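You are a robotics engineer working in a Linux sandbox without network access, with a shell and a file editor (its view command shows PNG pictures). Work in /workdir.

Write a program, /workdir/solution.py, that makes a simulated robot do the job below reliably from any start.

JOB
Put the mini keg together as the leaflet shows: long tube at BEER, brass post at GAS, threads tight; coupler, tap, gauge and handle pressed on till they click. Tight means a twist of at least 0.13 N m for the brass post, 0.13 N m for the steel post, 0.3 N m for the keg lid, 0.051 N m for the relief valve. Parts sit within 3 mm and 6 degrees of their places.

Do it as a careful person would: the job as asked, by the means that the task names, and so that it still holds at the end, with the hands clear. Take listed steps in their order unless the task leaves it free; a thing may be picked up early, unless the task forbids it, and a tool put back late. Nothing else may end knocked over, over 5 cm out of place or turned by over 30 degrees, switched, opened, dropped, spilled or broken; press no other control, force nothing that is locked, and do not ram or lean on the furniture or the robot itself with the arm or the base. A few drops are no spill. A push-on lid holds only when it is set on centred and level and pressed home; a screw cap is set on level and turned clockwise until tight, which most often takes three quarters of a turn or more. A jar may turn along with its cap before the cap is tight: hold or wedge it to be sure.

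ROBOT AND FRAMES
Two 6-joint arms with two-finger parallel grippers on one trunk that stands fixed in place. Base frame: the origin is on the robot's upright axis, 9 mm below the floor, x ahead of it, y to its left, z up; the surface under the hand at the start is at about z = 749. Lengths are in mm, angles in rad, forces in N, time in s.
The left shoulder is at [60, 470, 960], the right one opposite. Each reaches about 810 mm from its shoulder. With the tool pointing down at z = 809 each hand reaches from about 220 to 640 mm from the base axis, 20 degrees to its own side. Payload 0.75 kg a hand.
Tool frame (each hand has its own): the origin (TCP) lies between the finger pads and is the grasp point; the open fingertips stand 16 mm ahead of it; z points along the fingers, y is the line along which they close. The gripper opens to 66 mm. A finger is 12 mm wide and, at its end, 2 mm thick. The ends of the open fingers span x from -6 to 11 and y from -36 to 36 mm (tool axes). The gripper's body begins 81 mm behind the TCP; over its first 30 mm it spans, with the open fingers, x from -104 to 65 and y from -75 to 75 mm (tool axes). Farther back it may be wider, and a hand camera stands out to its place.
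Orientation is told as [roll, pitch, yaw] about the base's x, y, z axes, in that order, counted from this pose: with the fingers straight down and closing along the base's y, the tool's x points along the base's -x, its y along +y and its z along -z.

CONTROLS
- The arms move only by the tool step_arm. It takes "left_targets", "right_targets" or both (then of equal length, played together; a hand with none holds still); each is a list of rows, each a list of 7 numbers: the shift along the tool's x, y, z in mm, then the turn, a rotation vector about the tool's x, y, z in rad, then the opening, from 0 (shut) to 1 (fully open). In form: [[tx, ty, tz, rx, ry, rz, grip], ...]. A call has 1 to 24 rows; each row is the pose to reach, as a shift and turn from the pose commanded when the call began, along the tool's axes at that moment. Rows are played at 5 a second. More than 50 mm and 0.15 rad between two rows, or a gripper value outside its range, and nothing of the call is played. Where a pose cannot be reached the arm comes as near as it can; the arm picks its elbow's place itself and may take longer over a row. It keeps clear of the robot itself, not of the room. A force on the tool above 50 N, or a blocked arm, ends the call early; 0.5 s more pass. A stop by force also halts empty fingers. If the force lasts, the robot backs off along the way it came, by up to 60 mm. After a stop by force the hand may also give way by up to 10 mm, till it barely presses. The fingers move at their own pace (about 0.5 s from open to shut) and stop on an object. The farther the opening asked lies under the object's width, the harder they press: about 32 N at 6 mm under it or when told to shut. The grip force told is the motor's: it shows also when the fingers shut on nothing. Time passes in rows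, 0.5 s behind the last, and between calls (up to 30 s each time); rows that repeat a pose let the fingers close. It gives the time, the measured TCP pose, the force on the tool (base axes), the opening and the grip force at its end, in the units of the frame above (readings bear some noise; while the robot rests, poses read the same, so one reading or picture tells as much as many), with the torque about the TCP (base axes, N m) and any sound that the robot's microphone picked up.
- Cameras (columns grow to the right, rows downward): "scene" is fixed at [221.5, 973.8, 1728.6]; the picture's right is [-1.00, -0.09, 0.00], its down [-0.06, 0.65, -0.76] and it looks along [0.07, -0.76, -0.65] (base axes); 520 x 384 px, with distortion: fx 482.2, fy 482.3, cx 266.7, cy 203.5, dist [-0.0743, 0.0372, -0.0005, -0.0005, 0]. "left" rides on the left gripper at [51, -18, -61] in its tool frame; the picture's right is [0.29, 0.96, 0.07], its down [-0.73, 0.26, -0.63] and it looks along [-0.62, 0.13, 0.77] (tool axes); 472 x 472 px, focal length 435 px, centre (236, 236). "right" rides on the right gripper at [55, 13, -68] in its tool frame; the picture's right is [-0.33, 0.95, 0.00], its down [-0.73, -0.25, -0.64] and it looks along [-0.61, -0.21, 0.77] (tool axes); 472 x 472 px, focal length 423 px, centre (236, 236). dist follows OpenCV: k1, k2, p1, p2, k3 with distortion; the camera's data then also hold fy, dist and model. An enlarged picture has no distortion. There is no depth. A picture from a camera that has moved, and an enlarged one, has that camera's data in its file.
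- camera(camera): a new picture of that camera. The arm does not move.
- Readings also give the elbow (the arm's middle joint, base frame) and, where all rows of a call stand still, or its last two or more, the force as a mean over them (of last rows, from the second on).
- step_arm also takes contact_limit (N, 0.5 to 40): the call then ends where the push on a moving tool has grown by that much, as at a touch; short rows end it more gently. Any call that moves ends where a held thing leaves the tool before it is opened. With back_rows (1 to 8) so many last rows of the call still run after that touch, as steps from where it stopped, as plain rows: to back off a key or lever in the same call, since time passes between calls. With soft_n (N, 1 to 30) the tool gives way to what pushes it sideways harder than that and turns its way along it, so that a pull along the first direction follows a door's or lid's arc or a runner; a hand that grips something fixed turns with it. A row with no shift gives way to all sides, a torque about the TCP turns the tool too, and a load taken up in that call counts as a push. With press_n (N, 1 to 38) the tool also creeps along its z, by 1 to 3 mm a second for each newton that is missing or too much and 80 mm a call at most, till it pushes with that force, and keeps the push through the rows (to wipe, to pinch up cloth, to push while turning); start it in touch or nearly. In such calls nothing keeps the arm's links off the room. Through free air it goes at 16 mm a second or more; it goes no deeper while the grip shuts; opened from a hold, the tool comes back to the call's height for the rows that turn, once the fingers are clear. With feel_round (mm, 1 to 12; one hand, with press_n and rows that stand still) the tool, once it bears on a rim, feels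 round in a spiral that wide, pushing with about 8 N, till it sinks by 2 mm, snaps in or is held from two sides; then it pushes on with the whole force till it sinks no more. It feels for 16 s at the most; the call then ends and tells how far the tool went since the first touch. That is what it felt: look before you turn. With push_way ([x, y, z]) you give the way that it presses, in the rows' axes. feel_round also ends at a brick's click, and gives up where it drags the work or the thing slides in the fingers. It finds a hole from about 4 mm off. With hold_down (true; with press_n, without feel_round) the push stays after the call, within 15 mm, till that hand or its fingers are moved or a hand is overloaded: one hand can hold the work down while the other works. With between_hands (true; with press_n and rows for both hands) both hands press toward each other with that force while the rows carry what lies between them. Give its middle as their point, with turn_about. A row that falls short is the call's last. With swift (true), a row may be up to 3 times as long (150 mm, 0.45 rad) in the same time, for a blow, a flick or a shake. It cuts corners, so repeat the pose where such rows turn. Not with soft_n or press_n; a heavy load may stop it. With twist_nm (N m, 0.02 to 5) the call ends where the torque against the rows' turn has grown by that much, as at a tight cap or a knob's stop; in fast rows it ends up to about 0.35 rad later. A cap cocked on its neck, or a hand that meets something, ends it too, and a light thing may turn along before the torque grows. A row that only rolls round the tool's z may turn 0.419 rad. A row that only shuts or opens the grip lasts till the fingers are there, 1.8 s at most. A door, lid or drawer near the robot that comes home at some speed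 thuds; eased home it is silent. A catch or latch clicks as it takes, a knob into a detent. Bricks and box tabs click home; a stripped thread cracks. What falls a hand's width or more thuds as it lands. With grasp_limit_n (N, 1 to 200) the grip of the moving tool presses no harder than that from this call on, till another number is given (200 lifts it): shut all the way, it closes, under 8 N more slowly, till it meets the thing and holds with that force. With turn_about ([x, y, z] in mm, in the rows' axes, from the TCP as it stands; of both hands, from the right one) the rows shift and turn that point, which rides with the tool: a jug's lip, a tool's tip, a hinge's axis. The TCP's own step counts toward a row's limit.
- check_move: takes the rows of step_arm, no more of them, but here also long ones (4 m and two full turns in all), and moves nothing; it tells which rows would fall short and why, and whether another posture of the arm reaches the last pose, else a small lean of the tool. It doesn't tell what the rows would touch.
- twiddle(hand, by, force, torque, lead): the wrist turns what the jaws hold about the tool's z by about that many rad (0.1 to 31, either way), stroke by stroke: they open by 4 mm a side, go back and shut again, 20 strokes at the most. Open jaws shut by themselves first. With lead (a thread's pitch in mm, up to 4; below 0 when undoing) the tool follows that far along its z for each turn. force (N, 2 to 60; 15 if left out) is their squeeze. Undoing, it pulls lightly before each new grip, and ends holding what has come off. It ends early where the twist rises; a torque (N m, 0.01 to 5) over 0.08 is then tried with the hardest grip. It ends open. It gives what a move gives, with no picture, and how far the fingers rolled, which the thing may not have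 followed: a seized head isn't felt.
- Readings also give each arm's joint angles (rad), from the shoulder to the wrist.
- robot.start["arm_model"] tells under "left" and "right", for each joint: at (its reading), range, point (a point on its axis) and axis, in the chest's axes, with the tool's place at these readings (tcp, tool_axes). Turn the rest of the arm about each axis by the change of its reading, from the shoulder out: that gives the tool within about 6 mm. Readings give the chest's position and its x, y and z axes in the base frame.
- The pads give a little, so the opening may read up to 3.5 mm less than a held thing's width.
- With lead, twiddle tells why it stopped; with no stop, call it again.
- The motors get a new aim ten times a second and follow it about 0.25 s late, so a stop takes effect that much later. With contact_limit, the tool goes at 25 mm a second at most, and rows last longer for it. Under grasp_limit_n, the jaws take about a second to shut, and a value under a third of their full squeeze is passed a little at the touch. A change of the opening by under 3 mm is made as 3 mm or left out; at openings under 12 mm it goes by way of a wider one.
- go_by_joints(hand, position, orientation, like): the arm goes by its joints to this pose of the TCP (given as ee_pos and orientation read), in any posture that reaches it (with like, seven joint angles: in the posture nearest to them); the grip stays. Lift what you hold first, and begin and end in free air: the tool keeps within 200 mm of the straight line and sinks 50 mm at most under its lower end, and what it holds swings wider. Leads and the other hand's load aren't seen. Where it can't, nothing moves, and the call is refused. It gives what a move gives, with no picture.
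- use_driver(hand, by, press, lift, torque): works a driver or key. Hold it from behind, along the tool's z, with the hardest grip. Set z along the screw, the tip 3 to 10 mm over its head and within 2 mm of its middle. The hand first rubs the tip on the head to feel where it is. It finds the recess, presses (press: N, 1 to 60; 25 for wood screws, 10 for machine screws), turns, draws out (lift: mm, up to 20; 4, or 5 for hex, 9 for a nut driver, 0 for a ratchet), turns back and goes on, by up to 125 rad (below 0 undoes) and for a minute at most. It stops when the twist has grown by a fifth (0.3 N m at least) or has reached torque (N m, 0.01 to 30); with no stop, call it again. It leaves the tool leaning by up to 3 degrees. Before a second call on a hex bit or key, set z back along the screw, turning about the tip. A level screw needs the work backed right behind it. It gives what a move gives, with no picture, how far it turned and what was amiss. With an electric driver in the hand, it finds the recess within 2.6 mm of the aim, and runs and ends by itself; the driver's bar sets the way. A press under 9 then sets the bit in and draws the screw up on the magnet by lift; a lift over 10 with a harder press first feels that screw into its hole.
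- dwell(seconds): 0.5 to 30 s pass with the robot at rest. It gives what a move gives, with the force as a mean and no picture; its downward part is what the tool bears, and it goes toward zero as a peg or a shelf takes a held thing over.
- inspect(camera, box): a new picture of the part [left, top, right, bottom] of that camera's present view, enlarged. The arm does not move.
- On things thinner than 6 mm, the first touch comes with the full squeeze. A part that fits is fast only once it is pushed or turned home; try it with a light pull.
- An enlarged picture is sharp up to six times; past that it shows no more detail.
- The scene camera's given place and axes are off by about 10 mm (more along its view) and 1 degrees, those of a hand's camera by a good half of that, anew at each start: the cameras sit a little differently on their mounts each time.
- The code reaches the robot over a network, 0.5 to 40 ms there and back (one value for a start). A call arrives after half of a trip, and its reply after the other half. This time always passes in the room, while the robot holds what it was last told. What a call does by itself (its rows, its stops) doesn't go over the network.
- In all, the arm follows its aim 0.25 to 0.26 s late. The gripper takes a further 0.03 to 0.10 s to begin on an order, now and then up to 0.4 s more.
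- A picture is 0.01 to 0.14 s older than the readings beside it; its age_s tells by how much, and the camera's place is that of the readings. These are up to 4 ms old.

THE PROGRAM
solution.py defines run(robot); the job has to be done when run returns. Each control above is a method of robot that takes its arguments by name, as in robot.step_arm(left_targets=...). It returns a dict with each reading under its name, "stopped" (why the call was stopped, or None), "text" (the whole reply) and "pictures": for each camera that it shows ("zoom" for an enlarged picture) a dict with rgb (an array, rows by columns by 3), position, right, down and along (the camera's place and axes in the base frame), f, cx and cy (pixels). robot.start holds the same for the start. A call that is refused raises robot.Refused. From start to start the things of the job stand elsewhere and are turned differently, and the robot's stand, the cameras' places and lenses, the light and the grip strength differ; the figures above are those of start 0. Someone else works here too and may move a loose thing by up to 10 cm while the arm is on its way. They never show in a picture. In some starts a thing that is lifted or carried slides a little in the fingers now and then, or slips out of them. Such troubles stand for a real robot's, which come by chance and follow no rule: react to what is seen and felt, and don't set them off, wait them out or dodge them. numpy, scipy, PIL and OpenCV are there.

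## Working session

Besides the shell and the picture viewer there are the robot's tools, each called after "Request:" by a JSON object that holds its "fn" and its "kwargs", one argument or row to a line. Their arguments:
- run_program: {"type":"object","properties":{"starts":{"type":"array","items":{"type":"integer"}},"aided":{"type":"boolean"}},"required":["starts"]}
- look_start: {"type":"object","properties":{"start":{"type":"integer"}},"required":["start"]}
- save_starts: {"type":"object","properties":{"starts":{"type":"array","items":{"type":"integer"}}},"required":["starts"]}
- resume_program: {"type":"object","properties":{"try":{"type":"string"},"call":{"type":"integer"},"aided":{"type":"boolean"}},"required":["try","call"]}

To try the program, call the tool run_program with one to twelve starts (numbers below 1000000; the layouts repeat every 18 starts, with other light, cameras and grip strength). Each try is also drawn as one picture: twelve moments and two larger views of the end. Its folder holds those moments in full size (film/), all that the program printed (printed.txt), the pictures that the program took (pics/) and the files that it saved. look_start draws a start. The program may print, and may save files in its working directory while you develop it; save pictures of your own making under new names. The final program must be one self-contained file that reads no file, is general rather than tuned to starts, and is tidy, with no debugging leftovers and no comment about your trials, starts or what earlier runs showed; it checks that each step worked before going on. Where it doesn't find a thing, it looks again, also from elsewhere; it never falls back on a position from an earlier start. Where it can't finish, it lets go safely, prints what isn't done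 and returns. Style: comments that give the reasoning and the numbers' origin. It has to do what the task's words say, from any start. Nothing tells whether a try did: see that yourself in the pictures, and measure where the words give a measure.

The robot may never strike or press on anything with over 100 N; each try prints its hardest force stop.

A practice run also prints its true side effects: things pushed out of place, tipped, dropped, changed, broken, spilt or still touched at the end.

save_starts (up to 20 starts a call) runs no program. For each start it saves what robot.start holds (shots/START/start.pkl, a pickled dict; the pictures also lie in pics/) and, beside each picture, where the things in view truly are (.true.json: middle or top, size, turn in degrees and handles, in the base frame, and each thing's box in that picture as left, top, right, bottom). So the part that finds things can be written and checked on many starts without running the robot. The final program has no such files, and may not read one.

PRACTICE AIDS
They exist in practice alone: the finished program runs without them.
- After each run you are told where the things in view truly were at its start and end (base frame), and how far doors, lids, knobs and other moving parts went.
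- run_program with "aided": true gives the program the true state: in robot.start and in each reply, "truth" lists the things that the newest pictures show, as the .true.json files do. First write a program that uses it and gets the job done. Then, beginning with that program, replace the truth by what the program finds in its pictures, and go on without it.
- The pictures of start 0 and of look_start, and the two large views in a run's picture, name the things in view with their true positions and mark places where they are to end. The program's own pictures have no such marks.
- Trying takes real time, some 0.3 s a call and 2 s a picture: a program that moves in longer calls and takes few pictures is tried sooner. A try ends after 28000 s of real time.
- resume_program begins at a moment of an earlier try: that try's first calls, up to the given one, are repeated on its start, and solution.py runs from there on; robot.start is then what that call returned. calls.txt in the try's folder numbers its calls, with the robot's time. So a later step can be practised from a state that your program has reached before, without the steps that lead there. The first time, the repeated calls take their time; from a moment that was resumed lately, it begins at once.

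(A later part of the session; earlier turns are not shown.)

```bash
cd /workdir && cat src/62_looking.py src/65_handling.py
```

```text
# ---------------------------------------------------------------------------
# Finding things: where to look from, and what to make of the pictures.
# ---------------------------------------------------------------------------
def park(arm):
    """Fold the arm back over its own side of the table, where the other never comes."""
    home = np.array([-0.15 * arm.sign, -0.55, 2.0, 0, 1.3, 0])
    if norm((arm.joints - home)[:3]) > 0.1:
        arm.travel(home, rest=0)


def other_arm(arm):
    return next(other for other in arm.room.arms if other is not arm)


def arms_near(room, point):
    return sorted(room.arms, key=lambda arm: norm(arm.shoulder - point))


def free_arm(room, point):
    """The nearer arm with an empty hand, once the other is out of its way."""
    arm = next(arm for arm in arms_near(room, point) if not arm.held)
    park(other_arm(arm))
    return arm


def viewpoint(arm, point, elevation, ignore, beside, far):
    """A posture from which the camera sees the point, best at right angles to another line of sight."""
    room, other = arm.room, other_arm(arm)
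    elevations = np.unique(np.clip(elevation + np.array([-0.45, -0.2, 0, 0.25, 0.55]), 0.15, 1.5))
    choices = np.array(list(itertools.product(far + np.array([0, 80, 180, 310]), SPINS, elevations)))
    rays = direction(choices[:, 1], choices[:, 2]).T
    sight = point + rays[:, None] * np.linspace(25, choices[:, 0], 25).T[..., None]
    sight = np.concatenate([sight, np.zeros(sight.shape[:2] + (1,))], -1)
    theirs = other.balls(other.joints)[0]
    gaps = np.minimum(room.clearance(sight, [*ignore, *room.unknown, "table"], 25.0),
                      (cdist(sight[:, 1:].reshape(-1, 4)[:, :3], theirs[:, :3]) - theirs[:, 3]).reshape(len(sight), -1).min(1))
    costs = (25 - gaps) / 8 + choices[:, 0] / 300 + 2 * np.abs(choices[:, 2] - elevation)
    if beside is not None:
        costs += 4 * (rays @ unit(beside)) ** 2
    rolls = turns_about_z(SPINS[::2]) @ inv(arm.mount)
    tools = np.array([aimed(arm, eye, point, 0) @ arm.mount for eye in sight[:, -1, :3]])[:, None] @ rolls
    joints = arm.chain.solutions(tools)
    costs = costs[:, None, None] + 0.25 * norm(joints - arm.joints)
    usable = (leeway(joints) > 0.08) & (np.abs(joints[..., 4]) > 0.4)
    joints = joints[usable][np.argsort(costs[usable])]
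    for first in range(0, len(joints), 100):
        clear = np.flatnonzero(arm.clearance(joints[first:first + 100], opening=WIDEST) > 40)
        if len(clear):
            return joints[first + clear[0]]
    raise Trouble(f"the {arm.side} camera has no view of the work")


def watch(arm, point, elevation, ignore, beside=None, far=170.0):
    arm.opening = WIDEST
    arm.travel(viewpoint(arm, point, elevation, ignore, beside, far))


def calibrate(room):
    calibration, keg = Calibration(room), room.keg
    with room.unsurveyed():
        for arm in room.arms:
            park(arm)
            if not calibration.see_fingers(arm):
                watch(arm, np.array([350, room.chance.uniform(200, 500) * arm.sign, room.table]), 1.3, [], far=400)
                if not calibration.see_fingers(arm):  # against another background
                    raise Trouble(f"the {arm.side} camera does not see its fingers")
        for arm in room.arms:
            for x, y, elevation in ((450, 0, 1.0), (380, -150, 1.2), (380, 150, 1.2), (550, 0, 1.3), (450, 330, 1.1), (450, -330, 1.1)):
                if not calibration.sightings[arm]:
                    guess = np.array([x, y, keg.place[2]]) if calibration.first_guess is None else keg.place + [0, y / 6, 0]
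                    watch(arm, guess, elevation, [keg], far=430)
                    calibration.see_keg(arm, keg)
            if not calibration.sightings[arm]:
                raise Trouble("the keg is not found")
            for joints in calibration.views(arm, keg, 12):
                with contextlib.suppress(Trouble):
                    arm.travel(joints)
                    calibration.see_keg(arm, keg)
            park(arm)
    misfit = calibration.residuals(calibration.values).std()  # about 0.8 when all is well
    log("cal", room.scale, room.table, keg.place, misfit, [len(s) for s in calibration.sightings.values()])
    if misfit > 1.8 or min(map(len, calibration.sightings.values())) < 9:
        raise Trouble("the views of the keg disagree")


def refit_keg(room, pictures, reach=8.0):
    """Follow the keg, which slides and turns a little when it is worked on. Gives whether it was seen."""
    keg, start = room.keg, room.keg.T
    for turn in (0, -0.12, 0.12, -0.24, -0.36, -0.48):  # screwing turns it clockwise
        room.move_keg(start @ pose(rz(turn)))
        fit = locate(pictures, keg.shape, keg.T, reach, spread([reach, reach, 0.01], [1e-4, 1e-4, 0.08]), room.solids(keg.place, [keg]))
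        log("  keg", fit.score, fit.count, difference(fit.T, start)[[0, 1, 5]])
        if fit.score > 0.5:
            break
    room.move_keg(pose(rz(heading(fit.T[:3, 0])), np.r_[fit.T[:2, 3], start[2, 3]]) if fit.score > 0.5 else start)
    return fit.score > 0.5


def find_keg(room):
    """Look at the keg where it was; if it is not there, search from farther and farther."""
    keg, beside = room.keg, None
    for far in (280, 400, 450, 500):
        arm = free_arm(room, keg.place)
        watch(arm, keg.place, 1.1, [keg, *room.fitted], beside, far)
        picture = arm.look(keg.place, far)
        beside = (picture.eye - keg.place) * [1, 1, 0]
        fit = spot_keg(room, picture)
        if fit.score > 0.4:
            room.move_keg(pose(rz(heading(fit.T[:3, 0])), picture.on_level(picture.project(fit.T[:3, 3]), keg.place[2])))
        if refit_keg(room, [picture]):
            return
    raise Trouble("the keg is not found")


def close_ups(room, point, span, ignore, far):
    """Two pictures of a place, from directions as different as can be."""
    arm, pictures = free_arm(room, point), []
    for _ in range(2):
        watch(arm, point, 0.9, ignore, pictures[0].eye - point if pictures else None, far)
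        pictures.append(arm.look(point, span))
    return pictures


def overlap(part, T, other, theirs):
    apart = cdist(apply(T, part.skin[::20]), apply(theirs, other.skin[::20]))
    return min(apart.min(0).mean(), apart.min(1).mean()) < 9


def allot(missing, finds):
    """Share out the places where something was seen among the missing parts, so that the fits add up best."""
    places = []
    for part, fit in sorted(finds, key=lambda find: -find[1].score):
        fits = next((fits for first, T, fits in places if overlap(part, fit.T, first, T)), {})
        if not fits:
            places.append((part, fit.T, fits))
        fits.setdefault(part.name, fit)
    gains = np.array([[fits[part.name].score - LIKELY if part.name in fits else 0 for *_, fits in places] for part in missing])
    return {missing[i]: places[j][2][missing[i].name] for i, j in zip(*linear_sum_assignment(-gains)) if gains[i, j] > 0}


def survey(room):
    """Map the table, and find the loose parts whose places are not known."""
    pictures = []
    for arm in room.arms:
        park(arm)
    with room.unsurveyed():
        for arm in room.arms:
            for x, y in ((330, 540), (330, 320), (330, 100), (600, 100), (600, 320), (600, 540)):
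                scatter = np.r_[room.chance.uniform(-40, 40, 2), 0]  # another survey sees behind other things
                watch(arm, np.array([x, y * arm.sign, room.table]) + scatter, 1.5, room.things, far=430)
                pictures.append(arm.look())
            park(arm)
        plan = TableMap(room, pictures)
        room.forget(*room.holders, room.backdrop, *(part for part in room.loose if part.in_hand is None and plan.lacks(part)))
        room.top, room.backdrop = plan.top, Thing("backdrop", [Backdrop(plan.behind)], at(0, 0, room.table))
        seen = filter(plan.find_holder, (Thing(name, sized(name, room.scale)) for name in ("rack", "board")))
        room.holders = list({holder.name: holder for holder in [*room.holders, *seen]}.values())
        room.things += [room.backdrop, *room.holders]
        # Each spot is the point under it, how far round it to search, and the picture's middle height and span.
        spots = []
        for holder in room.holders:
            places, look = (SLOTS, (7, 45, 100)) if holder.name == "rack" else ((-66, 0, 66), (36, 20, 140))
            spots += [(apply(holder.T, EX * x * room.scale), *look) for x in places]
        spots += [(foot, 30, 15, 140) for foot in plan.spots()]
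        spots += [(apply(room.keg.T, 55 * direction(angle, 0)), 40, 15, 160) for angle in SPINS[3::6]]
        missing = [part for part in room.loose if part not in room.things]
        finds, chosen = [], {}
        for foot, reach, height, span in spots:
            sure = [part for part, fit in chosen.items() if fit.score > SURE]
            if len(sure) == len(missing):
                break
            with contextlib.suppress(Trouble):
                views = close_ups(room, foot + EZ * height, span, room.loose + room.holders, 320)
                log("SPOT", foot.round(1).tolist(), reach)
                for part in {part.name: part for part in missing}.values():
                    fit = recognise(room, views, part, foot, reach)
                    if fit.score > 0.15:
                        log("   ", part.name, fit.score, np.array(fit.parts), fit.count, apply(fit.T, part.middle))
                    if fit.score > LIKELY and not any(overlap(part, fit.T, other, other.T)
                                                      for other in room.loose + room.fitted if other not in missing):
                        finds.append((part, fit))
            chosen = allot(missing, finds)
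    for part, fit in chosen.items():
        log("found", part.name, fit.score, apply(fit.T, part.middle), fit.T[2, :3])
        part.T = fit.T
        room.things.append(part)


def examine(room, part):
    """Measure a loose part's pose from near by. Gives whether it is where it was."""
    foot = np.r_[part.centre[:2], room.keg.place[2] if part.centre[2] > room.keg.place[2] else room.table]
    pictures = close_ups(room, part.centre, part.length + 70, [part], 170 + part.length / 2)
    fit = recognise(room, pictures, part, foot, 7 if part.name in RACKED and part.T[2, 2] > 0.9 else 22)
    log("examine", part.name, fit.score, np.array(getattr(fit, "parts", 0)), difference(fit.T, part.T)[:3], fit.T[2, :3])
    if fit.score > LIKELY:
        part.T = fit.T
    else:
        room.forget(part)
    return fit.score > LIKELY
# ---------------------------------------------------------------------------
# Picking up, carrying and putting down.
# ---------------------------------------------------------------------------
def approach(arm, tool, joints, opening, back=BACK_OFF):
    """Come to the back-off pose of a grasp."""
    park(other_arm(arm))
    arm.opening = opening
    arm.travel(arm.chain.nearest(tool @ at(0, 0, -back), joints))


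def close_in(arm, tool, tolerance=0.8):
    """Go in along the fingers, making sure of the aim before they pass the part."""
    arm.engaged = True
    arm.aim(tool @ at(0, 0, -18), PINCH, tool[:3, 2], tolerance)
    for _ in range(3):  # a stretched arm takes a while to settle
        arm.glide(tool)
        miss = apply(arm.tool, PINCH) - apply(tool, PINCH)
        log("   in", miss)
        if miss @ tool[:3, 2] > -0.8:
            break
    if norm(miss) > 6:
        raise Trouble(f"something is in the {arm.side} fingers' way")


def squeeze(arm, width, name, force=200):
    """Shut the fingers on something of that width."""
    before = arm.tool
    arm.grip(0, grasp_limit_n=force)
    log("squeeze", name, arm.width, width, difference(arm.tool, before)[:3])
    if not max(width - 5, 0.8) < arm.width < width + 3.5:
        raise Trouble(f"the fingers missed the {name}")


def let_go(arm, back=BACK_OFF):
    """Open the fingers and draw them back."""
    width, holding = arm.width, arm.held is not None
    if holding:
        arm.held.in_hand = arm.held = None
        for play in (-2, 2.5):  # ease off, then let it settle between the fingers: a quick release flicks a light part
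            if width + play > arm.opening:
                arm.grip(width + play)
    if holding or arm.opening < width - 2:
        arm.grip(opening_for(width - 2))
    arm.engaged = False
    arm.line(arm.tool @ at(0, 0, -back), 8, 1)


def pick_up(room, part, move):
    arm = move.arm
    approach(arm, part.T @ move.grasp, move.postures[0], opening_for(move.width))
    # It may have been moved meanwhile.
    picture = arm.look(apply(part.T @ move.grasp, PINCH), 100)
    fit = locate([picture], part.shape, part.T, 5, spread([1, 1, 0.3], [0.01, 0.01, 0.03]), room.solids(part.centre, [part]))
    log("relook", fit.score, fit.count, difference(fit.T, part.T))
    if fit.score < 0.28 or norm(apply(fit.T, part.middle) - part.centre) > 4:
        raise Trouble(f"the {part.name} is no longer where it was")
    part.T = fit.T
    close_in(arm, part.T @ move.grasp)
    squeeze(arm, move.width, part.name, 10 if part.name == "seal" else 200)
    part.in_hand, arm.held = inv(arm.tool) @ part.T, part
    part.in_hand[1, 3] -= apply(part.in_hand @ move.grasp, PINCH)[1]  # the fingers centre it
    arm.line(shifted(arm.tool, EZ * LIFT), 8)
    arm.engaged = False


def lower(arm, tool, point, beyond):
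    """Glide down to a pose, keeping a point of the tool on its line, and on by up to beyond till something holds it up."""
    goal, correction, wanted = apply(tool, point), np.zeros(3), np.inf
    for count in range(30):
        miss = apply(arm.tool, point) - goal
        # Sticking joints alone can hold the arm back by 4 mm, so it takes more to be believed where no seat is due.
        if miss[2] < 0.5 - beyond or miss[2] - wanted > (2.5 if miss[2] < 1.5 else 5):
            break
        if count and norm(miss[:2]) > 0.5:
            correction = np.clip(correction - 0.7 * miss * [1, 1, 0], -2, 2)
        wanted = min(wanted, miss[2]) - np.clip(min(miss[2], wanted), 2, 2 if miss[2] - wanted > 2.5 else 5 if count < 5 else 20)
        arm.glide(shifted(tool, correction + EZ * wanted))
        log("   lower", apply(arm.tool, point) - goal, wanted, arm.force)
    return apply(arm.tool, point)[2] - goal[2]


def fit_in_hand(room, arm, pictures):
    """Measure how the part sits in the fingers, where it may have slid or swung about the pinch."""
    part, pinch = arm.held, apply(arm.tool, PINCH)
    others = room.solids(part.place, [part])
    for picture in pictures:
        cover_fingers(picture, room.arms, arm)
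    best = Fit(part.T)
    soft = part.name == "seal"  # it also droops from the pinched place, by up to 0.2 rad
    prior = spread([2, 0.7, 2], 0.1 if soft else [0.03, 0.06, 0.03], arm.tool[:3, :3])
    for swung in (0, 0.2, -0.2, 0.4, -0.4, 0.6, -0.6, 0.8, -0.8):
        for droop in (0, 0.08, -0.08, 0.16, -0.16) if soft else [0]:
            T = turned_about(part.T, rot(arm.tool[:3, :2] @ [droop, swung]), pinch)
            pivot = lever(pinch - T[:3, 3])
            fit = locate(pictures, part.shape, T, 3 if soft else 10, pivot.T @ prior @ pivot, others)
            if fit.score > best.score + 0.03:
                best = fit
        if best.score > 0.45:
            break
    log("  in hand", best.score, best.count, colour_match(pictures, part, best.T, others), difference(best.T, part.T), apply(inv(room.keg.T), best.T[:3, 3]) / room.scale)
    if best.score < 0.2 or part.name == "seal" and colour_match(pictures, part, best.T, others) < 0.3:
        raise Lost(f"the {part.name} is not seen in the fingers")
    part.T, part.in_hand = best.T, inv(arm.tool) @ best.T


def keg_views(room, watcher, point, span):
    """A close picture of a point on the keg from each hand, the watcher's first, both set right by the keg itself."""
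    keg = room.keg
    wide, near = [[arm.look(middle, size) for arm in (watcher, other_arm(watcher))]
                  for middle, size in (((point + keg.place) / 2, 230), (point, span))]
    if not refit_keg(room, wide):
        raise Trouble("the keg is no longer where it was")
    for pair in zip(wide, near):
        # What is left of a camera's error shifts keg and part alike, so the keg tells it.
        own = fit_outline(pair, keg.shape, keg.T, spread(0.5, 0.002), room.solids(keg.place, [keg]), (5, 3, 2, 1.3, 1))
        for picture in pair if own.score > 0.5 else ():
            picture.camera = keg.T @ inv(own.T) @ picture.camera
    return near


def put_down(room, part, move):
    arm = move.arm
    arm.travel(arm.chain.nearest(shifted(move.target, EZ * 30) @ inv(part.in_hand), move.postures[1]))
    pictures = [arm.look(part.centre, part.length + 50)]
    if abs(move.target[2, 2]) > 0.9:  # to be stood up it has to be upright, which one camera tells poorly
        with contextlib.suppress(Trouble):
            watch(other_arm(arm), part.centre, 0.5, [part], pictures[0].eye - part.centre)
            pictures.append(other_arm(arm).look(part.centre, part.length + 50))
    with contextlib.suppress(Lost):  # then it is put down by feel
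        fit_in_hand(room, arm, pictures)
    tool = workable(arm, move.target, 10)
    arm.engaged = True
    arm.aim(shifted(tool, EZ * 8), PINCH, -EZ, 2.0)
    lower(arm, tool, PINCH, 3)
    let_go(arm)


def workable(arm, target, rise):
    """The tool pose that brings the held part to the target, if the hand still fits there."""
    tool = target @ inv(arm.held.in_hand)
    joints = np.array([arm.reach(shifted(tool, EZ * height)) for height in (0, rise)])
    if arm.clearance(joints, [other_arm(arm)], opening_for(arm.width - 2)).min() < -1:
        raise Trouble(f"the {arm.held.name} has slid too far in the fingers")
    return tool


def bring(room, part, goals, rise):
    """Get the part into a hand that can take it to one of the goals. Gives that last move."""
    for _ in range(6):
        if part.in_hand is None and not (part in room.things and (part.perched or examine(room, part))):
            find_keg(room)
            survey(room)
            if not (part in room.things and examine(room, part)):
                raise Trouble(f"the {part.name} is not found")
        part.perched = False
        move = Move(room, part, goals(), rise, part.shunned)
        if part.in_hand is None:
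            part.shunned.append((move.arm, move.grasp))
            pick_up(room, part, move)
            part.shunned.pop()
        if move.final:
            return move
        put_down(room, part, move)
    raise Trouble(f"the {part.name} gets no nearer to its place")


def set_aside(room, part, keep_off=None):
    put_down(room, part, bring(room, part, lambda: table_poses(part, free_spots(room, part, 6, keep_off)), LIFT))


def drag(room, thing, pinches, target):
    """Slide and turn an upright thing toward the target, as far as one grasp allows."""
    way = difference(target, thing.T)
    count = int(max(norm(way[:3]) / 15, abs(way[5]) / 0.2)) + 1
    stations = [nudged(thing.T, way * share) for share in np.arange(1, count + 1) / count]
    grasps, widths = map(np.array, zip(*pinches))
    options, heavy = [], thing is room.keg
    riders = room.fitted if heavy else []
    for arm in room.arms:
        costs, postures = reach_costs(arm, thing.T @ grasps, opening_for(widths), 0, [] if heavy else [thing], 30)
        costs += 2 + 2 * grasps[:, 2, 2]  # from above, a turn is the wrist's alone
        for index in np.flatnonzero(np.isfinite(costs)):
            path = np.vstack([postures[index], arm.chain.solutions(stations @ grasps[index])[:, int(postures[index, 4] < 0)]])
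            fine = (leeway(path[1:]) > 0.1) & (np.abs(path[1:, 4]) > 0.4) & (np.abs(np.diff(path, axis=0)).max(1) < 0.6)
            steps = np.minimum.accumulate(fine).sum()
            # Pulled across the line of the pads, the keg swings about that line and tips instead of sliding.
            across = norm(np.cross(arm.chain.tool(path[:steps + 1])[:, :3, 1], unit(way[:3]))).max() * heavy
            options.append((costs[index] + 6 * (1 - steps / count) + 12 * across ** 4, steps, arm, index, path))
    for _, steps, arm, index, path in sorted(options, key=lambda option: option[0]):
        if steps and arm.clearance(path[:steps + 1], [thing, *riders, other_arm(arm)], opening_for(widths[index])).min() > 2:
            break
    else:
        raise Trouble(f"no grasp moves the {thing.name}")
    log("drag", thing.name, arm.side, way, steps, count, "tilt", np.arccos(-grasps[index][2, 2]))
    approach(arm, thing.T @ grasps[index], path[0], opening_for(widths[index]), 30)
    if not refit_keg(room, [arm.look()], 3):
        raise Trouble("the keg is no longer where it was")
    close_in(arm, thing.T @ grasps[index])
    squeeze(arm, widths[index], thing.name, 200 if heavy else 12)
    start = arm.tool
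    for share in np.arange(1, steps + 1) / count:
        # The keg is heavier than the payload, so it stays on the table; a slight pull upward eases it along.
        arm.haul(shifted(nudged(thing.T, way * share), EZ * (5 if heavy else 0)) @ inv(thing.T) @ start)
        log("   haul", difference(arm.tool, nudged(thing.T, way * share) @ inv(thing.T) @ start), arm.force, arm.torque)
        rise = arm.tool[2, 3] - start[2, 3]
        if rise > 8:  # it is tipping all the same: set it back on its foot
            arm.haul(shifted(arm.tool, -rise * (EZ + unit(way[:3]) * KEG_HEIGHT / KEG_RADIUS)))
            break
    arm.relax()
    moved = arm.tool @ inv(start) @ thing.T
    let_go(arm, 30)
    return pose(rz(heading(moved[:3, 0])), np.r_[moved[:2, 3], thing.place[2]])
```

```bash
cd /workdir && cat src/70_setting.py src/72_fastening.py src/75_keg.py src/80_job.py exp/job.py
```

```text
# ---------------------------------------------------------------------------
# Setting a part on its seat, guided by both hand cameras.
# ---------------------------------------------------------------------------
Sitting = collections.namedtuple("Sitting", "off height tilt spin")


def sitting(room, seat, T):
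    """How far a part's axis is off the mouth of its seat, how high the part is (as in SEATS), and how it is turned."""
    local = inv(room.seat_pose(seat, seat.entry)) @ T
    place, axis = local[:3, 3], local[:3, 2]
    return Sitting(norm(np.cross(place, axis)), seat.entry + place[2] / room.scale, angle_between(axis, EZ), heading(local[:3, 0]))


def fit_on_seat(room, part, pictures):
    """The best fit of a part anywhere between the mouth of its seat and home."""
    seat, best = part.seat, Fit(part.T)
    others = room.solids(room.seat_pose(seat, seat.entry)[:3, 3], [part])
    upright = pose(rz(sitting(room, seat, part.T).spin))
    starts = [room.seat_pose(seat, height) @ upright for height in np.arange(seat.home, seat.entry + 2, 9)]
    if part.name == "seal":  # it may hang cocked on the neck
        starts += [room.seat_pose(seat, 7) @ pose(rot(0.25 * direction(angle, 0))) for angle in SPINS[::3]]
    for T in starts:
        fit = locate(pictures, part.shape, T, 6, spread([1, 1, 4], [0.05, 0.05, 0.3]), others)
        # The rim of an empty port looks like the flange of a tube 2 mm below its home.
        if fit.score > best.score and fit.count > 15 and sitting(room, seat, fit.T).height > seat.home - 1.2:
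            best = fit
        if best.score > 0.55:
            break
    log("  on seat", part.name, best.score, best.count, colour_match(pictures, part, best.T, others), np.array(sitting(room, seat, best.T)))
    return best


def unseated(room, part, how):
    """Count a part as loose again, to be picked up from where it was just seen. Gives the trouble to raise."""
    room.fitted.remove(part)
    part.done, part.perched = False, part in room.things
    return Trouble(f"the {part.name} {how}")


def confirm(room, part, pictures):
    """Measure how a part sits on its seat. One that is gone, or does not sit so that it can be fastened, is loose again."""
    fit = fit_on_seat(room, part, pictures)
    part.T, sits = fit.T, sitting(room, part.seat, fit.T)
    there = fit.score > 0.28
    if there and sits.height < part.seat.loose + 2.5 and (sits.off < 6 if part.name == "seal" else sits.off < 3 and sits.tilt < 0.12):
        return sits
    if not there:
        room.forget(part)
    raise unseated(room, part, "does not sit on its seat")


def check_seat(room, part):
    """Look at a fitted part from above with the nearer arm, and from the side with the other."""
    middle = room.seat_pose(part.seat, max(part.seat.home + part.middle[2] / room.scale, 13))[:3, 3]
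    near, far = arms_near(room, middle)
    beside = None
    for arm in sorted(room.arms, key=lambda arm: norm(arm.eye - middle)):
        watch(arm, middle, 0.9 if arm is near else 0.4, [room.keg, part], beside)
        beside = (arm.eye - middle) * [1, 1, 0]
    return confirm(room, part, keg_views(room, far, middle, 110))


def set_on(room, part):
    seat, keg = part.seat, room.keg
    depth = (seat.entry - seat.loose) * room.scale
    turns = wrap(SPINS) if part.name in POINTED else [0]  # one that goes on turned is set right afterwards

    def goals():
        return [(room.seat_pose(seat, seat.loose) @ pose(rz(turn)), 0.3 * abs(turn) + 0.5 * (abs(turn) > 0.1)) for turn in turns]

    move = bring(room, part, goals, depth + 18)
    arm, watcher = move.arm, other_arm(move.arm)
    target, sits = inv(keg.T) @ move.target, None
    for attempt in range(12):
        tool, origin = keg.T @ target @ inv(part.in_hand), part.in_hand[:3, 3]
        mouth = room.seat_pose(seat, seat.entry)[:3, 3]
        if sits and sits.height < seat.entry + 0.5:  # it is held up on the way in
            arm.line(shifted(arm.tool, EZ * ((seat.entry - sits.height) * room.scale + 12)), 6, 1)
        elif not sits or norm(difference(tool, arm.tool)[3:]) > 0.12:  # it is not there yet, or has swung in the fingers
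            park(watcher)
            arm.travel(arm.reach(shifted(tool, EZ * (depth + 18)), move.postures[1]))
            watch(watcher, mouth + 5 * EZ, 0.4, [part, keg], (arm.eye - mouth) * [1, 1, 0])
        elif sits.off > 0.45 + 0.05 * attempt or sits.height > seat.entry + 6:
            arm.aim(shifted(workable(arm, keg.T @ target, depth), EZ * (depth + 3)), origin, -EZ, 0.4)
        else:
            lower(arm, tool, origin, 0 if seat.name in PUSHES or "tube" in seat.name else 3)
        pictures = keg_views(room, watcher, mouth + 10 * EZ, 70 + 2 * part.shape[0].r.max())
        fit_in_hand(room, arm, pictures)
        sits = sitting(room, seat, part.T)
        log("  sits", np.array(sits))
        if "post" in part.name and sits.height > seat.entry:  # the last chance to see that the poppet still stands
            confirm(room, next(other for other in room.fitted if other.seat[:2] == ("poppet", seat.x)), pictures)
        if sits.height < min(seat.loose + (10 if "tube" in seat.name else 2.5), seat.entry) and sits.off < 2.5 and sits.tilt < 0.2:
            room.fitted.append(part)
            return let_go(arm)
    raise Trouble(f"the {part.name} does not go on")
# ---------------------------------------------------------------------------
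# Screwing parts tight and pressing them home.
# ---------------------------------------------------------------------------
def tighten(arm, needed):
    """Turn on in small steps with the full grip. Gives whether the twist was well over the needed one.

    The reading includes about 0.05 N m of the wrist's own friction. Bearing down keeps the keg from turning along.
    """
    arm.grip(0, grasp_limit_n=200)
    arm.relax()
    start, twists = arm.tool, [0, 0]
    for step in range(1, int(min(HIGHEST[5] - arm.joints[5], 1.0) / 0.025)):
        arm.bear(start @ pose(rz(0.025 * step)), np.zeros(3), min(1.5 * step, 50 * needed))
        twists.append(arm.torque[2])
        log("   tighten", step, difference(arm.tool, start), arm.force, arm.torque[2], arm.width)
        if sorted(twists)[-2] > 1.2 * needed + 0.08:
            break
    return sorted(twists)[-2] > needed + 0.08


def screw(room, part):
    """Run a part down its thread, nearly a turn to the stroke, with the wrist's axis right over it."""
    seat, (needed, tips, force) = part.seat, THREADS[part.name]
    height, width = check_seat(room, part).height, PINCHES[part.name][0][1] * room.scale
    arm = arms_near(room, part.place)[0]

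    def posture():
        joints = arm.chain.solutions(pose(DOWN, room.seat_pose(seat, height + tips)[:3, 3] + 16 * EZ))[0]
        return np.r_[joints[:5], LOWEST[5] + 0.15]

    approach(arm, arm.chain.tool(posture()), posture(), opening_for(width), 30)
    for stroke in range(7):  # the threads are 2.7 to 3.5 turns long
        close_in(arm, arm.chain.tool(posture()), 0.6)
        squeeze(arm, width, part.name, force)
        arm.bear(arm.tool, np.zeros(3), 3)  # else the thread draws the keg up off the table, and it spins along
        snug = arm.roll(HIGHEST[5] - 0.1 - arm.joints[5], 0.3, twist_nm=0.04 + 0.2 * needed)
        tight = (snug or stroke > 3) and tighten(arm, needed)
        log("stroke", part.name, bool(snug), tight, arm.joints[5], arm.torque[2], apply(inv(room.seat_pose(seat, height + tips)), apply(arm.tool, EZ * 16)))
        let_go(arm, 30)
        if tight:
            break
        if not refit_keg(room, [arm.look()], 4):
            raise Trouble("the keg has turned along")
        height = max(height - 1.4, seat.home)
    else:
        raise Trouble(f"the {part.name} does not get tight")
    if check_seat(room, part).height > seat.home + 1.3:
        raise Trouble(f"the {part.name} is not down its thread")


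def push(room, part, top, opening, headings):
    """Set the fingertips on the top of a part. Gives the arm, its pose and the point of it that touches.

    They open along one of the headings, the earlier the better, and lean where the arm would not reach otherwise.
    """
    choices = list(itertools.product(enumerate(headings), (0, np.pi), np.arange(-0.6, 0.61, 0.1)))
    points = np.array([(3.25 + 5 * np.sign(round(lean, 2)), 0, 16) for *_, lean in choices])  # the tips' lower corner
    tools = np.array([pose(rz(angle + flip + np.pi / 2) @ DOWN @ ry(-lean), top) @ at(*-point)
                      for ((_, angle), flip, lean), point in zip(choices, points)])
    extra = np.array([0.05 * rank + 4 * abs(lean) for (rank, _), _, lean in choices])
    options = []
    for arm in room.arms:
        costs, postures = reach_costs(arm, tools, opening, 25, [part, room.keg], 0)
        best = np.argmin(costs + extra)
        options.append((costs[best] + extra[best], arm, tools[best], points[best], postures[best]))
    cost, arm, tool, point, posture = min(options, key=lambda option: option[0])
    if not np.isfinite(cost):
        raise Trouble(f"no hand reaches the top of the {part.name}")
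    log("push", part.name, arm.side, cost, np.arccos(-tool[2, 2]), posture)
    park(other_arm(arm))
    arm.opening = opening
    arm.travel(arm.reach(shifted(tool, EZ * 25), posture))
    arm.grip(opening, grasp_limit_n=200)
    arm.engaged = True
    return arm, tool, point


def turn_right(room, part):
    """Turn a part on its seat till it points as in the leaflet. Gives how it sits."""
    for attempt in range(4):
        sits = check_seat(room, part)
        if part.name not in POINTED or abs(sits.spin) < 0.04 + 0.015 * attempt:
            return sits
        pinches = [(T, width) for T, width, _, _ in list_grasps(part, room.scale)]
        part.T = drag(room, part, pinches, room.seat_pose(part.seat, sits.height))
    raise Trouble(f"the {part.name} does not turn")


def click_on(room, part):
    top, opening = np.multiply(PUSHES[part.name], room.scale)
    sits = turn_right(room, part)
    if not part.clicked:
        # The gauge's top is a crest along its y: fingertips that open along it lie across it.
        headings = heading(room.keg.T[:3, 1]) + np.array(sorted(SPINS[:12] - np.pi / 2, key=abs))
        arm, tool, point = push(room, part, apply(room.seat_pose(part.seat, sits.height), EZ * top), opening, headings)
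        arm.aim(shifted(tool, EZ * 3), point, -EZ, 0.7)
        arm.glide(tool)
        for force in range(0, 45, 4):  # push fits take up to 28 N
            if part.clicked or arm.force[2] > 40 or norm(apply(arm.tool, point) - apply(tool, point)) > 6:
                break
            arm.bear(tool, point, force)
            log("   bear", force, apply(arm.tool, point) - apply(tool, point), arm.force, part.clicked)
        arm.bear(tool, point, 0)
        arm.line(shifted(tool, EZ * 25), 8, 1)
        arm.engaged = False
        turn_right(room, part)
    if not part.clicked:
        raise Trouble(f"the {part.name} has not clicked")


def flatten_seal(room, part):
    """Stroke the seal down the neck on both sides till it lies flat."""
    for attempt in itertools.count():
        sits = check_seat(room, part)
        if sits.height < 1.5 and sits.tilt < 0.06:
            return
        if attempt == 2:
            raise unseated(room, part, "hangs on the neck's rim")
        top = room.seat_pose(part.seat, 5.5)[:3, 3]
        arm, tool, point = push(room, part, top, 46.6 * room.scale, heading(part.T[:3, 2]) + np.array([0, 0.3, -0.3, 0.6, -0.6]))
        arm.aim(shifted(tool, EZ * 20), point, -EZ, 0.5)
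        lower(arm, tool, point, attempt)
        arm.line(shifted(tool, EZ * 30), 8, 1)
        arm.engaged = False


def fasten(room, part):
    if part.name in THREADS:
        screw(room, part)
    elif part.name in PUSHES:
        click_on(room, part)
    elif part.name == "seal":
        flatten_seal(room, part)
    elif check_seat(room, part).height > part.seat.home + 2:
        raise unseated(room, part, "has not dropped home")
# ---------------------------------------------------------------------------
# Bringing the keg within reach. A hand that points straight down, as it must
# for screwing, gets 550 mm from its shoulder at the height of the keg's top.
# ---------------------------------------------------------------------------
UPRIGHT_REACH = 550.0


def stand_costs(room, poses):
    """How awkward the keg is to work on in each of the poses; infinite where it can't be."""
    seats = carried(np.c_[np.outer([0, -PORT, PORT], EX) * room.scale, np.zeros(3)], poses)[..., None, :2]
    away = norm(seats - [arm.shoulder[:2] for arm in room.arms])
    near, far = away.min(-1), away[..., 0, :].max(-1)
    costs = ((np.maximum(near - [500, 480, 480], 0) / 50) ** 2).sum(-1) + (np.maximum(far - 540, 0) / 90) ** 2
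    return np.where((near.max(-1) < UPRIGHT_REACH) & (far < 720), costs, np.inf)


def off_track(points, start, ends):
    """How far each of the points is from the straight tracks between a start and each of the ends, seen from above."""
    ways, points = (ends - start)[..., None, :2], (points - start)[:, :2]
    shares = np.clip((points * ways).sum(-1) / np.maximum((ways ** 2).sum(-1), 1e-9), 0, 1)
    return norm(points - shares[..., None] * ways)


def keg_stand(room, stuck):
    """The best pose for the keg, and the loose parts that are in its way there. The stuck ones can't be moved."""
    keg, radius = room.keg, KEG_RADIUS * room.scale
    places = np.array(list(itertools.product(np.arange(290, 500, 10), np.arange(-250, 251, 10), keg.place[2:])))
    places = places[on_grid(distance_to(~room.top), places) > radius - 5]
    poses = np.array([at(*place) for place in places])[:, None] @ turns_about_z(SPINS) @ pose(keg.T[:3, :3])
    costs = stand_costs(room, poses) + norm(places - keg.place)[:, None] / 150 + 0.5 * np.abs(wrap(SPINS))
    blocking = {}
    for thing in room.things:
        if thing in room.loose + room.holders and thing.place[2] < keg.place[2] - 60:
            corners = thing.shape[0].corners[:4] if thing in room.holders else None
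            points = apply(thing.T, thing.balls[:, :3] if corners is None else np.vstack(np.linspace(corners, np.roll(corners, 1, 0), 12)))
            # A hand needs 50 mm beside the keg; what is already near its start may stay so while it moves off.
            passed = off_track(points, keg.place, places).min(1) < min(radius + 15, norm((points - keg.place)[:, :2]).min() - 1)
            blocking[thing] = passed | (cdist(places[:, :2], points[:, :2]).min(1) < radius + (50 if corners is None else 25))
            costs[blocking[thing]] += 100 if thing in stuck or thing in room.holders else 1.2
    best = np.unravel_index(costs.argmin(), costs.shape)
    log("stand", poses[best][:3, 3], wrap(SPINS[best[1]]), costs[best], stand_costs(room, keg.T), [thing.name for thing, blocks in blocking.items() if blocks[best[0]]])
    if costs[best] > 100:
        raise Trouble("there is no room for the keg within reach")
    return poses[best], [thing for thing, blocks in blocking.items() if blocks[best[0]]], costs[best]


def place_keg(room):
    """Slide the keg to a good place, by its neck, unless it stands nearly as well."""
    keg, stuck, searched = room.keg, [], False
    for _ in range(14):
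        target, in_way, cost = keg_stand(room, stuck)
        if stand_costs(room, keg.T) < cost + (10 if room.fitted else 1.0):
            return
        if any(part not in room.things for part in room.loose) and not searched:  # it might lie in the way
            survey(room)
            searched = True
            continue
        if in_way:
            try:
                set_aside(room, in_way[0], lambda spots: off_track(spots, keg.place, target[:3, 3]) - KEG_RADIUS * room.scale)
            except Unreachable:
                stuck.append(in_way[0])
            continue
        height, width = (14, 55.6) if any(part.name == "lid" for part in room.fitted) else (11, 45.4)
        pinches = [(pinch_pose(height * room.scale, *turns), width * room.scale)
                   for turns in itertools.product(SPINS, np.radians(np.arange(0, 61, 10)), (0, np.pi))]
        room.move_keg(drag(room, keg, pinches, target))
        find_keg(room)
    raise Trouble("the keg does not come within reach")
# ---------------------------------------------------------------------------
# The job.
# ---------------------------------------------------------------------------
TRIES = 8  # for each step


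def disengage(room):
    """Get the hands off whatever they were at. A part that is still in the fingers stays there."""
    for arm in room.arms:
        if arm.held:
            arm.grip(arm.opening)
            if arm.width < 0.8:
                room.forget(arm.held)
                arm.held.in_hand = arm.held = None
        if arm.engaged and not arm.held:
            let_go(arm)
        elif arm.engaged or arm.held and arm.held.seat.entry * room.scale + room.keg.place[2] > arm.held.place[2]:
            arm.engaged = False
            arm.line(shifted(arm.tool, EZ * LIFT), 8)


def persist(room, step, *arguments):
    """Do a step; after trouble, tidy up, look again and try anew."""
    trouble = None
    for attempt in range(TRIES):
        try:
            if trouble:
                disengage(room)
                if room.parts:
                    find_keg(room)
                for arm in room.arms:
                    if arm.held and (isinstance(trouble, Lost) or attempt % 3 == 0):
                        set_aside(room, arm.held)
            return step(room, *arguments)
        except (Trouble, ValueError) as error:
            log("TROUBLE", error, __import__("traceback").format_exc() if not isinstance(error, Trouble) else "")
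            trouble = error
    raise trouble


def find_parts(room):
    room.parts = room.parts or [Part(seat, room.scale) for seat in SEATS]
    for _ in range(3):  # a part that is still missing then may be hidden behind the keg, and is searched for in its turn
        survey(room)
        if len(room.holders) == 2 and all(part in room.things for part in room.parts):
            break


def fit_up_to(room, last):
    """Fit a part, and before it any earlier one that has come off again."""
    for part in room.parts[:room.parts.index(last) + 1]:
        if not part.done:
            for arm in room.arms:
                if arm.held not in (None, part):
                    set_aside(room, arm.held)
            room.at_work = part
            if part not in room.things:  # one that slipped from the fingers may have dropped onto its seat
                room.things.append(part)
                room.fitted.append(part)
                part.T = room.seat_pose(part.seat, part.seat.loose)
                with contextlib.suppress(Trouble):
                    check_seat(room, part)
            if part.in_hand is None:
                place_keg(room)
            if part not in room.fitted:
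                set_on(room, part)
            fasten(room, part)
            part.done = True


def withdraw(room):
    """Leave the hands empty and clear of the work."""
    with contextlib.suppress(Trouble):
        disengage(room)
    for arm in room.arms:
        with contextlib.suppress(Trouble):
            if arm.held:
                set_aside(room, arm.held)
    for arm in room.arms:
        with contextlib.suppress(Trouble):
            park(arm)


def run(robot):
    room = Room()
    for side in ("left", "right"):
        Arm(robot, side, room)
    try:
        persist(room, calibrate)
        persist(room, find_parts)
        for part in room.parts:
            persist(room, fit_up_to, part)
        print("The keg is put together.")
    except (Trouble, ValueError) as trouble:
        done = [part.seat for part in room.parts if part.done]
        print(f"Gave up: {trouble}. Not done: {', '.join(seat.name for seat in SEATS if seat not in done)}.")
    withdraw(room)
TN={'short tube':'short gas tube','long tube':'long dip tube','poppet':'poppet','brass post':'brass post','steel post':'steel post','seal':'lid seal','lid':'keg lid','valve':'relief valve','coupler':'gas coupler','tap':'beer tap','gauge':'pressure gauge','handle':'tap handle','keg':'mini keg'}
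STOP=None
def tr(robot,*names):
    if not robot.truth: return
    robot.camera(camera='scene')
    for n in names: log('TRUTH',n,[(t['centre'],t['yaw'],t['tilt'],t['foot_top_z']) for t in robot.truth.get(TN[n],[])])
def main(robot,room):
    if room is None:
        room=Room(); [Arm(robot,s,room) for s in('left','right')]; room.stage=0
    try:
        if room.stage<1: persist(room,calibrate); room.stage=1; checkpoint('cal',room)
        if room.stage<2:
            persist(room,find_parts); room.stage=2; checkpoint('found',room)
            miss=[p.name for p in room.parts if p not in room.things]
            if miss: print('missing',miss)
        if STOP=='found': return
        if room.stage<3: persist(room,place_keg); room.stage=3; tr(robot,'keg'); checkpoint('keg',room)
        if STOP=='keg': return
        for i,part in enumerate(room.parts):
            if part.done: continue
            log('=====',part.name); persist(room,fit_up_to,part); tr(robot,part.name,'keg'); checkpoint('p%d'%i,room)
            if STOP==i: return
        print('DONE')
    except Trouble as t: print('GAVE UP',t,room.at_work and room.at_work.name)
    withdraw(room)
```

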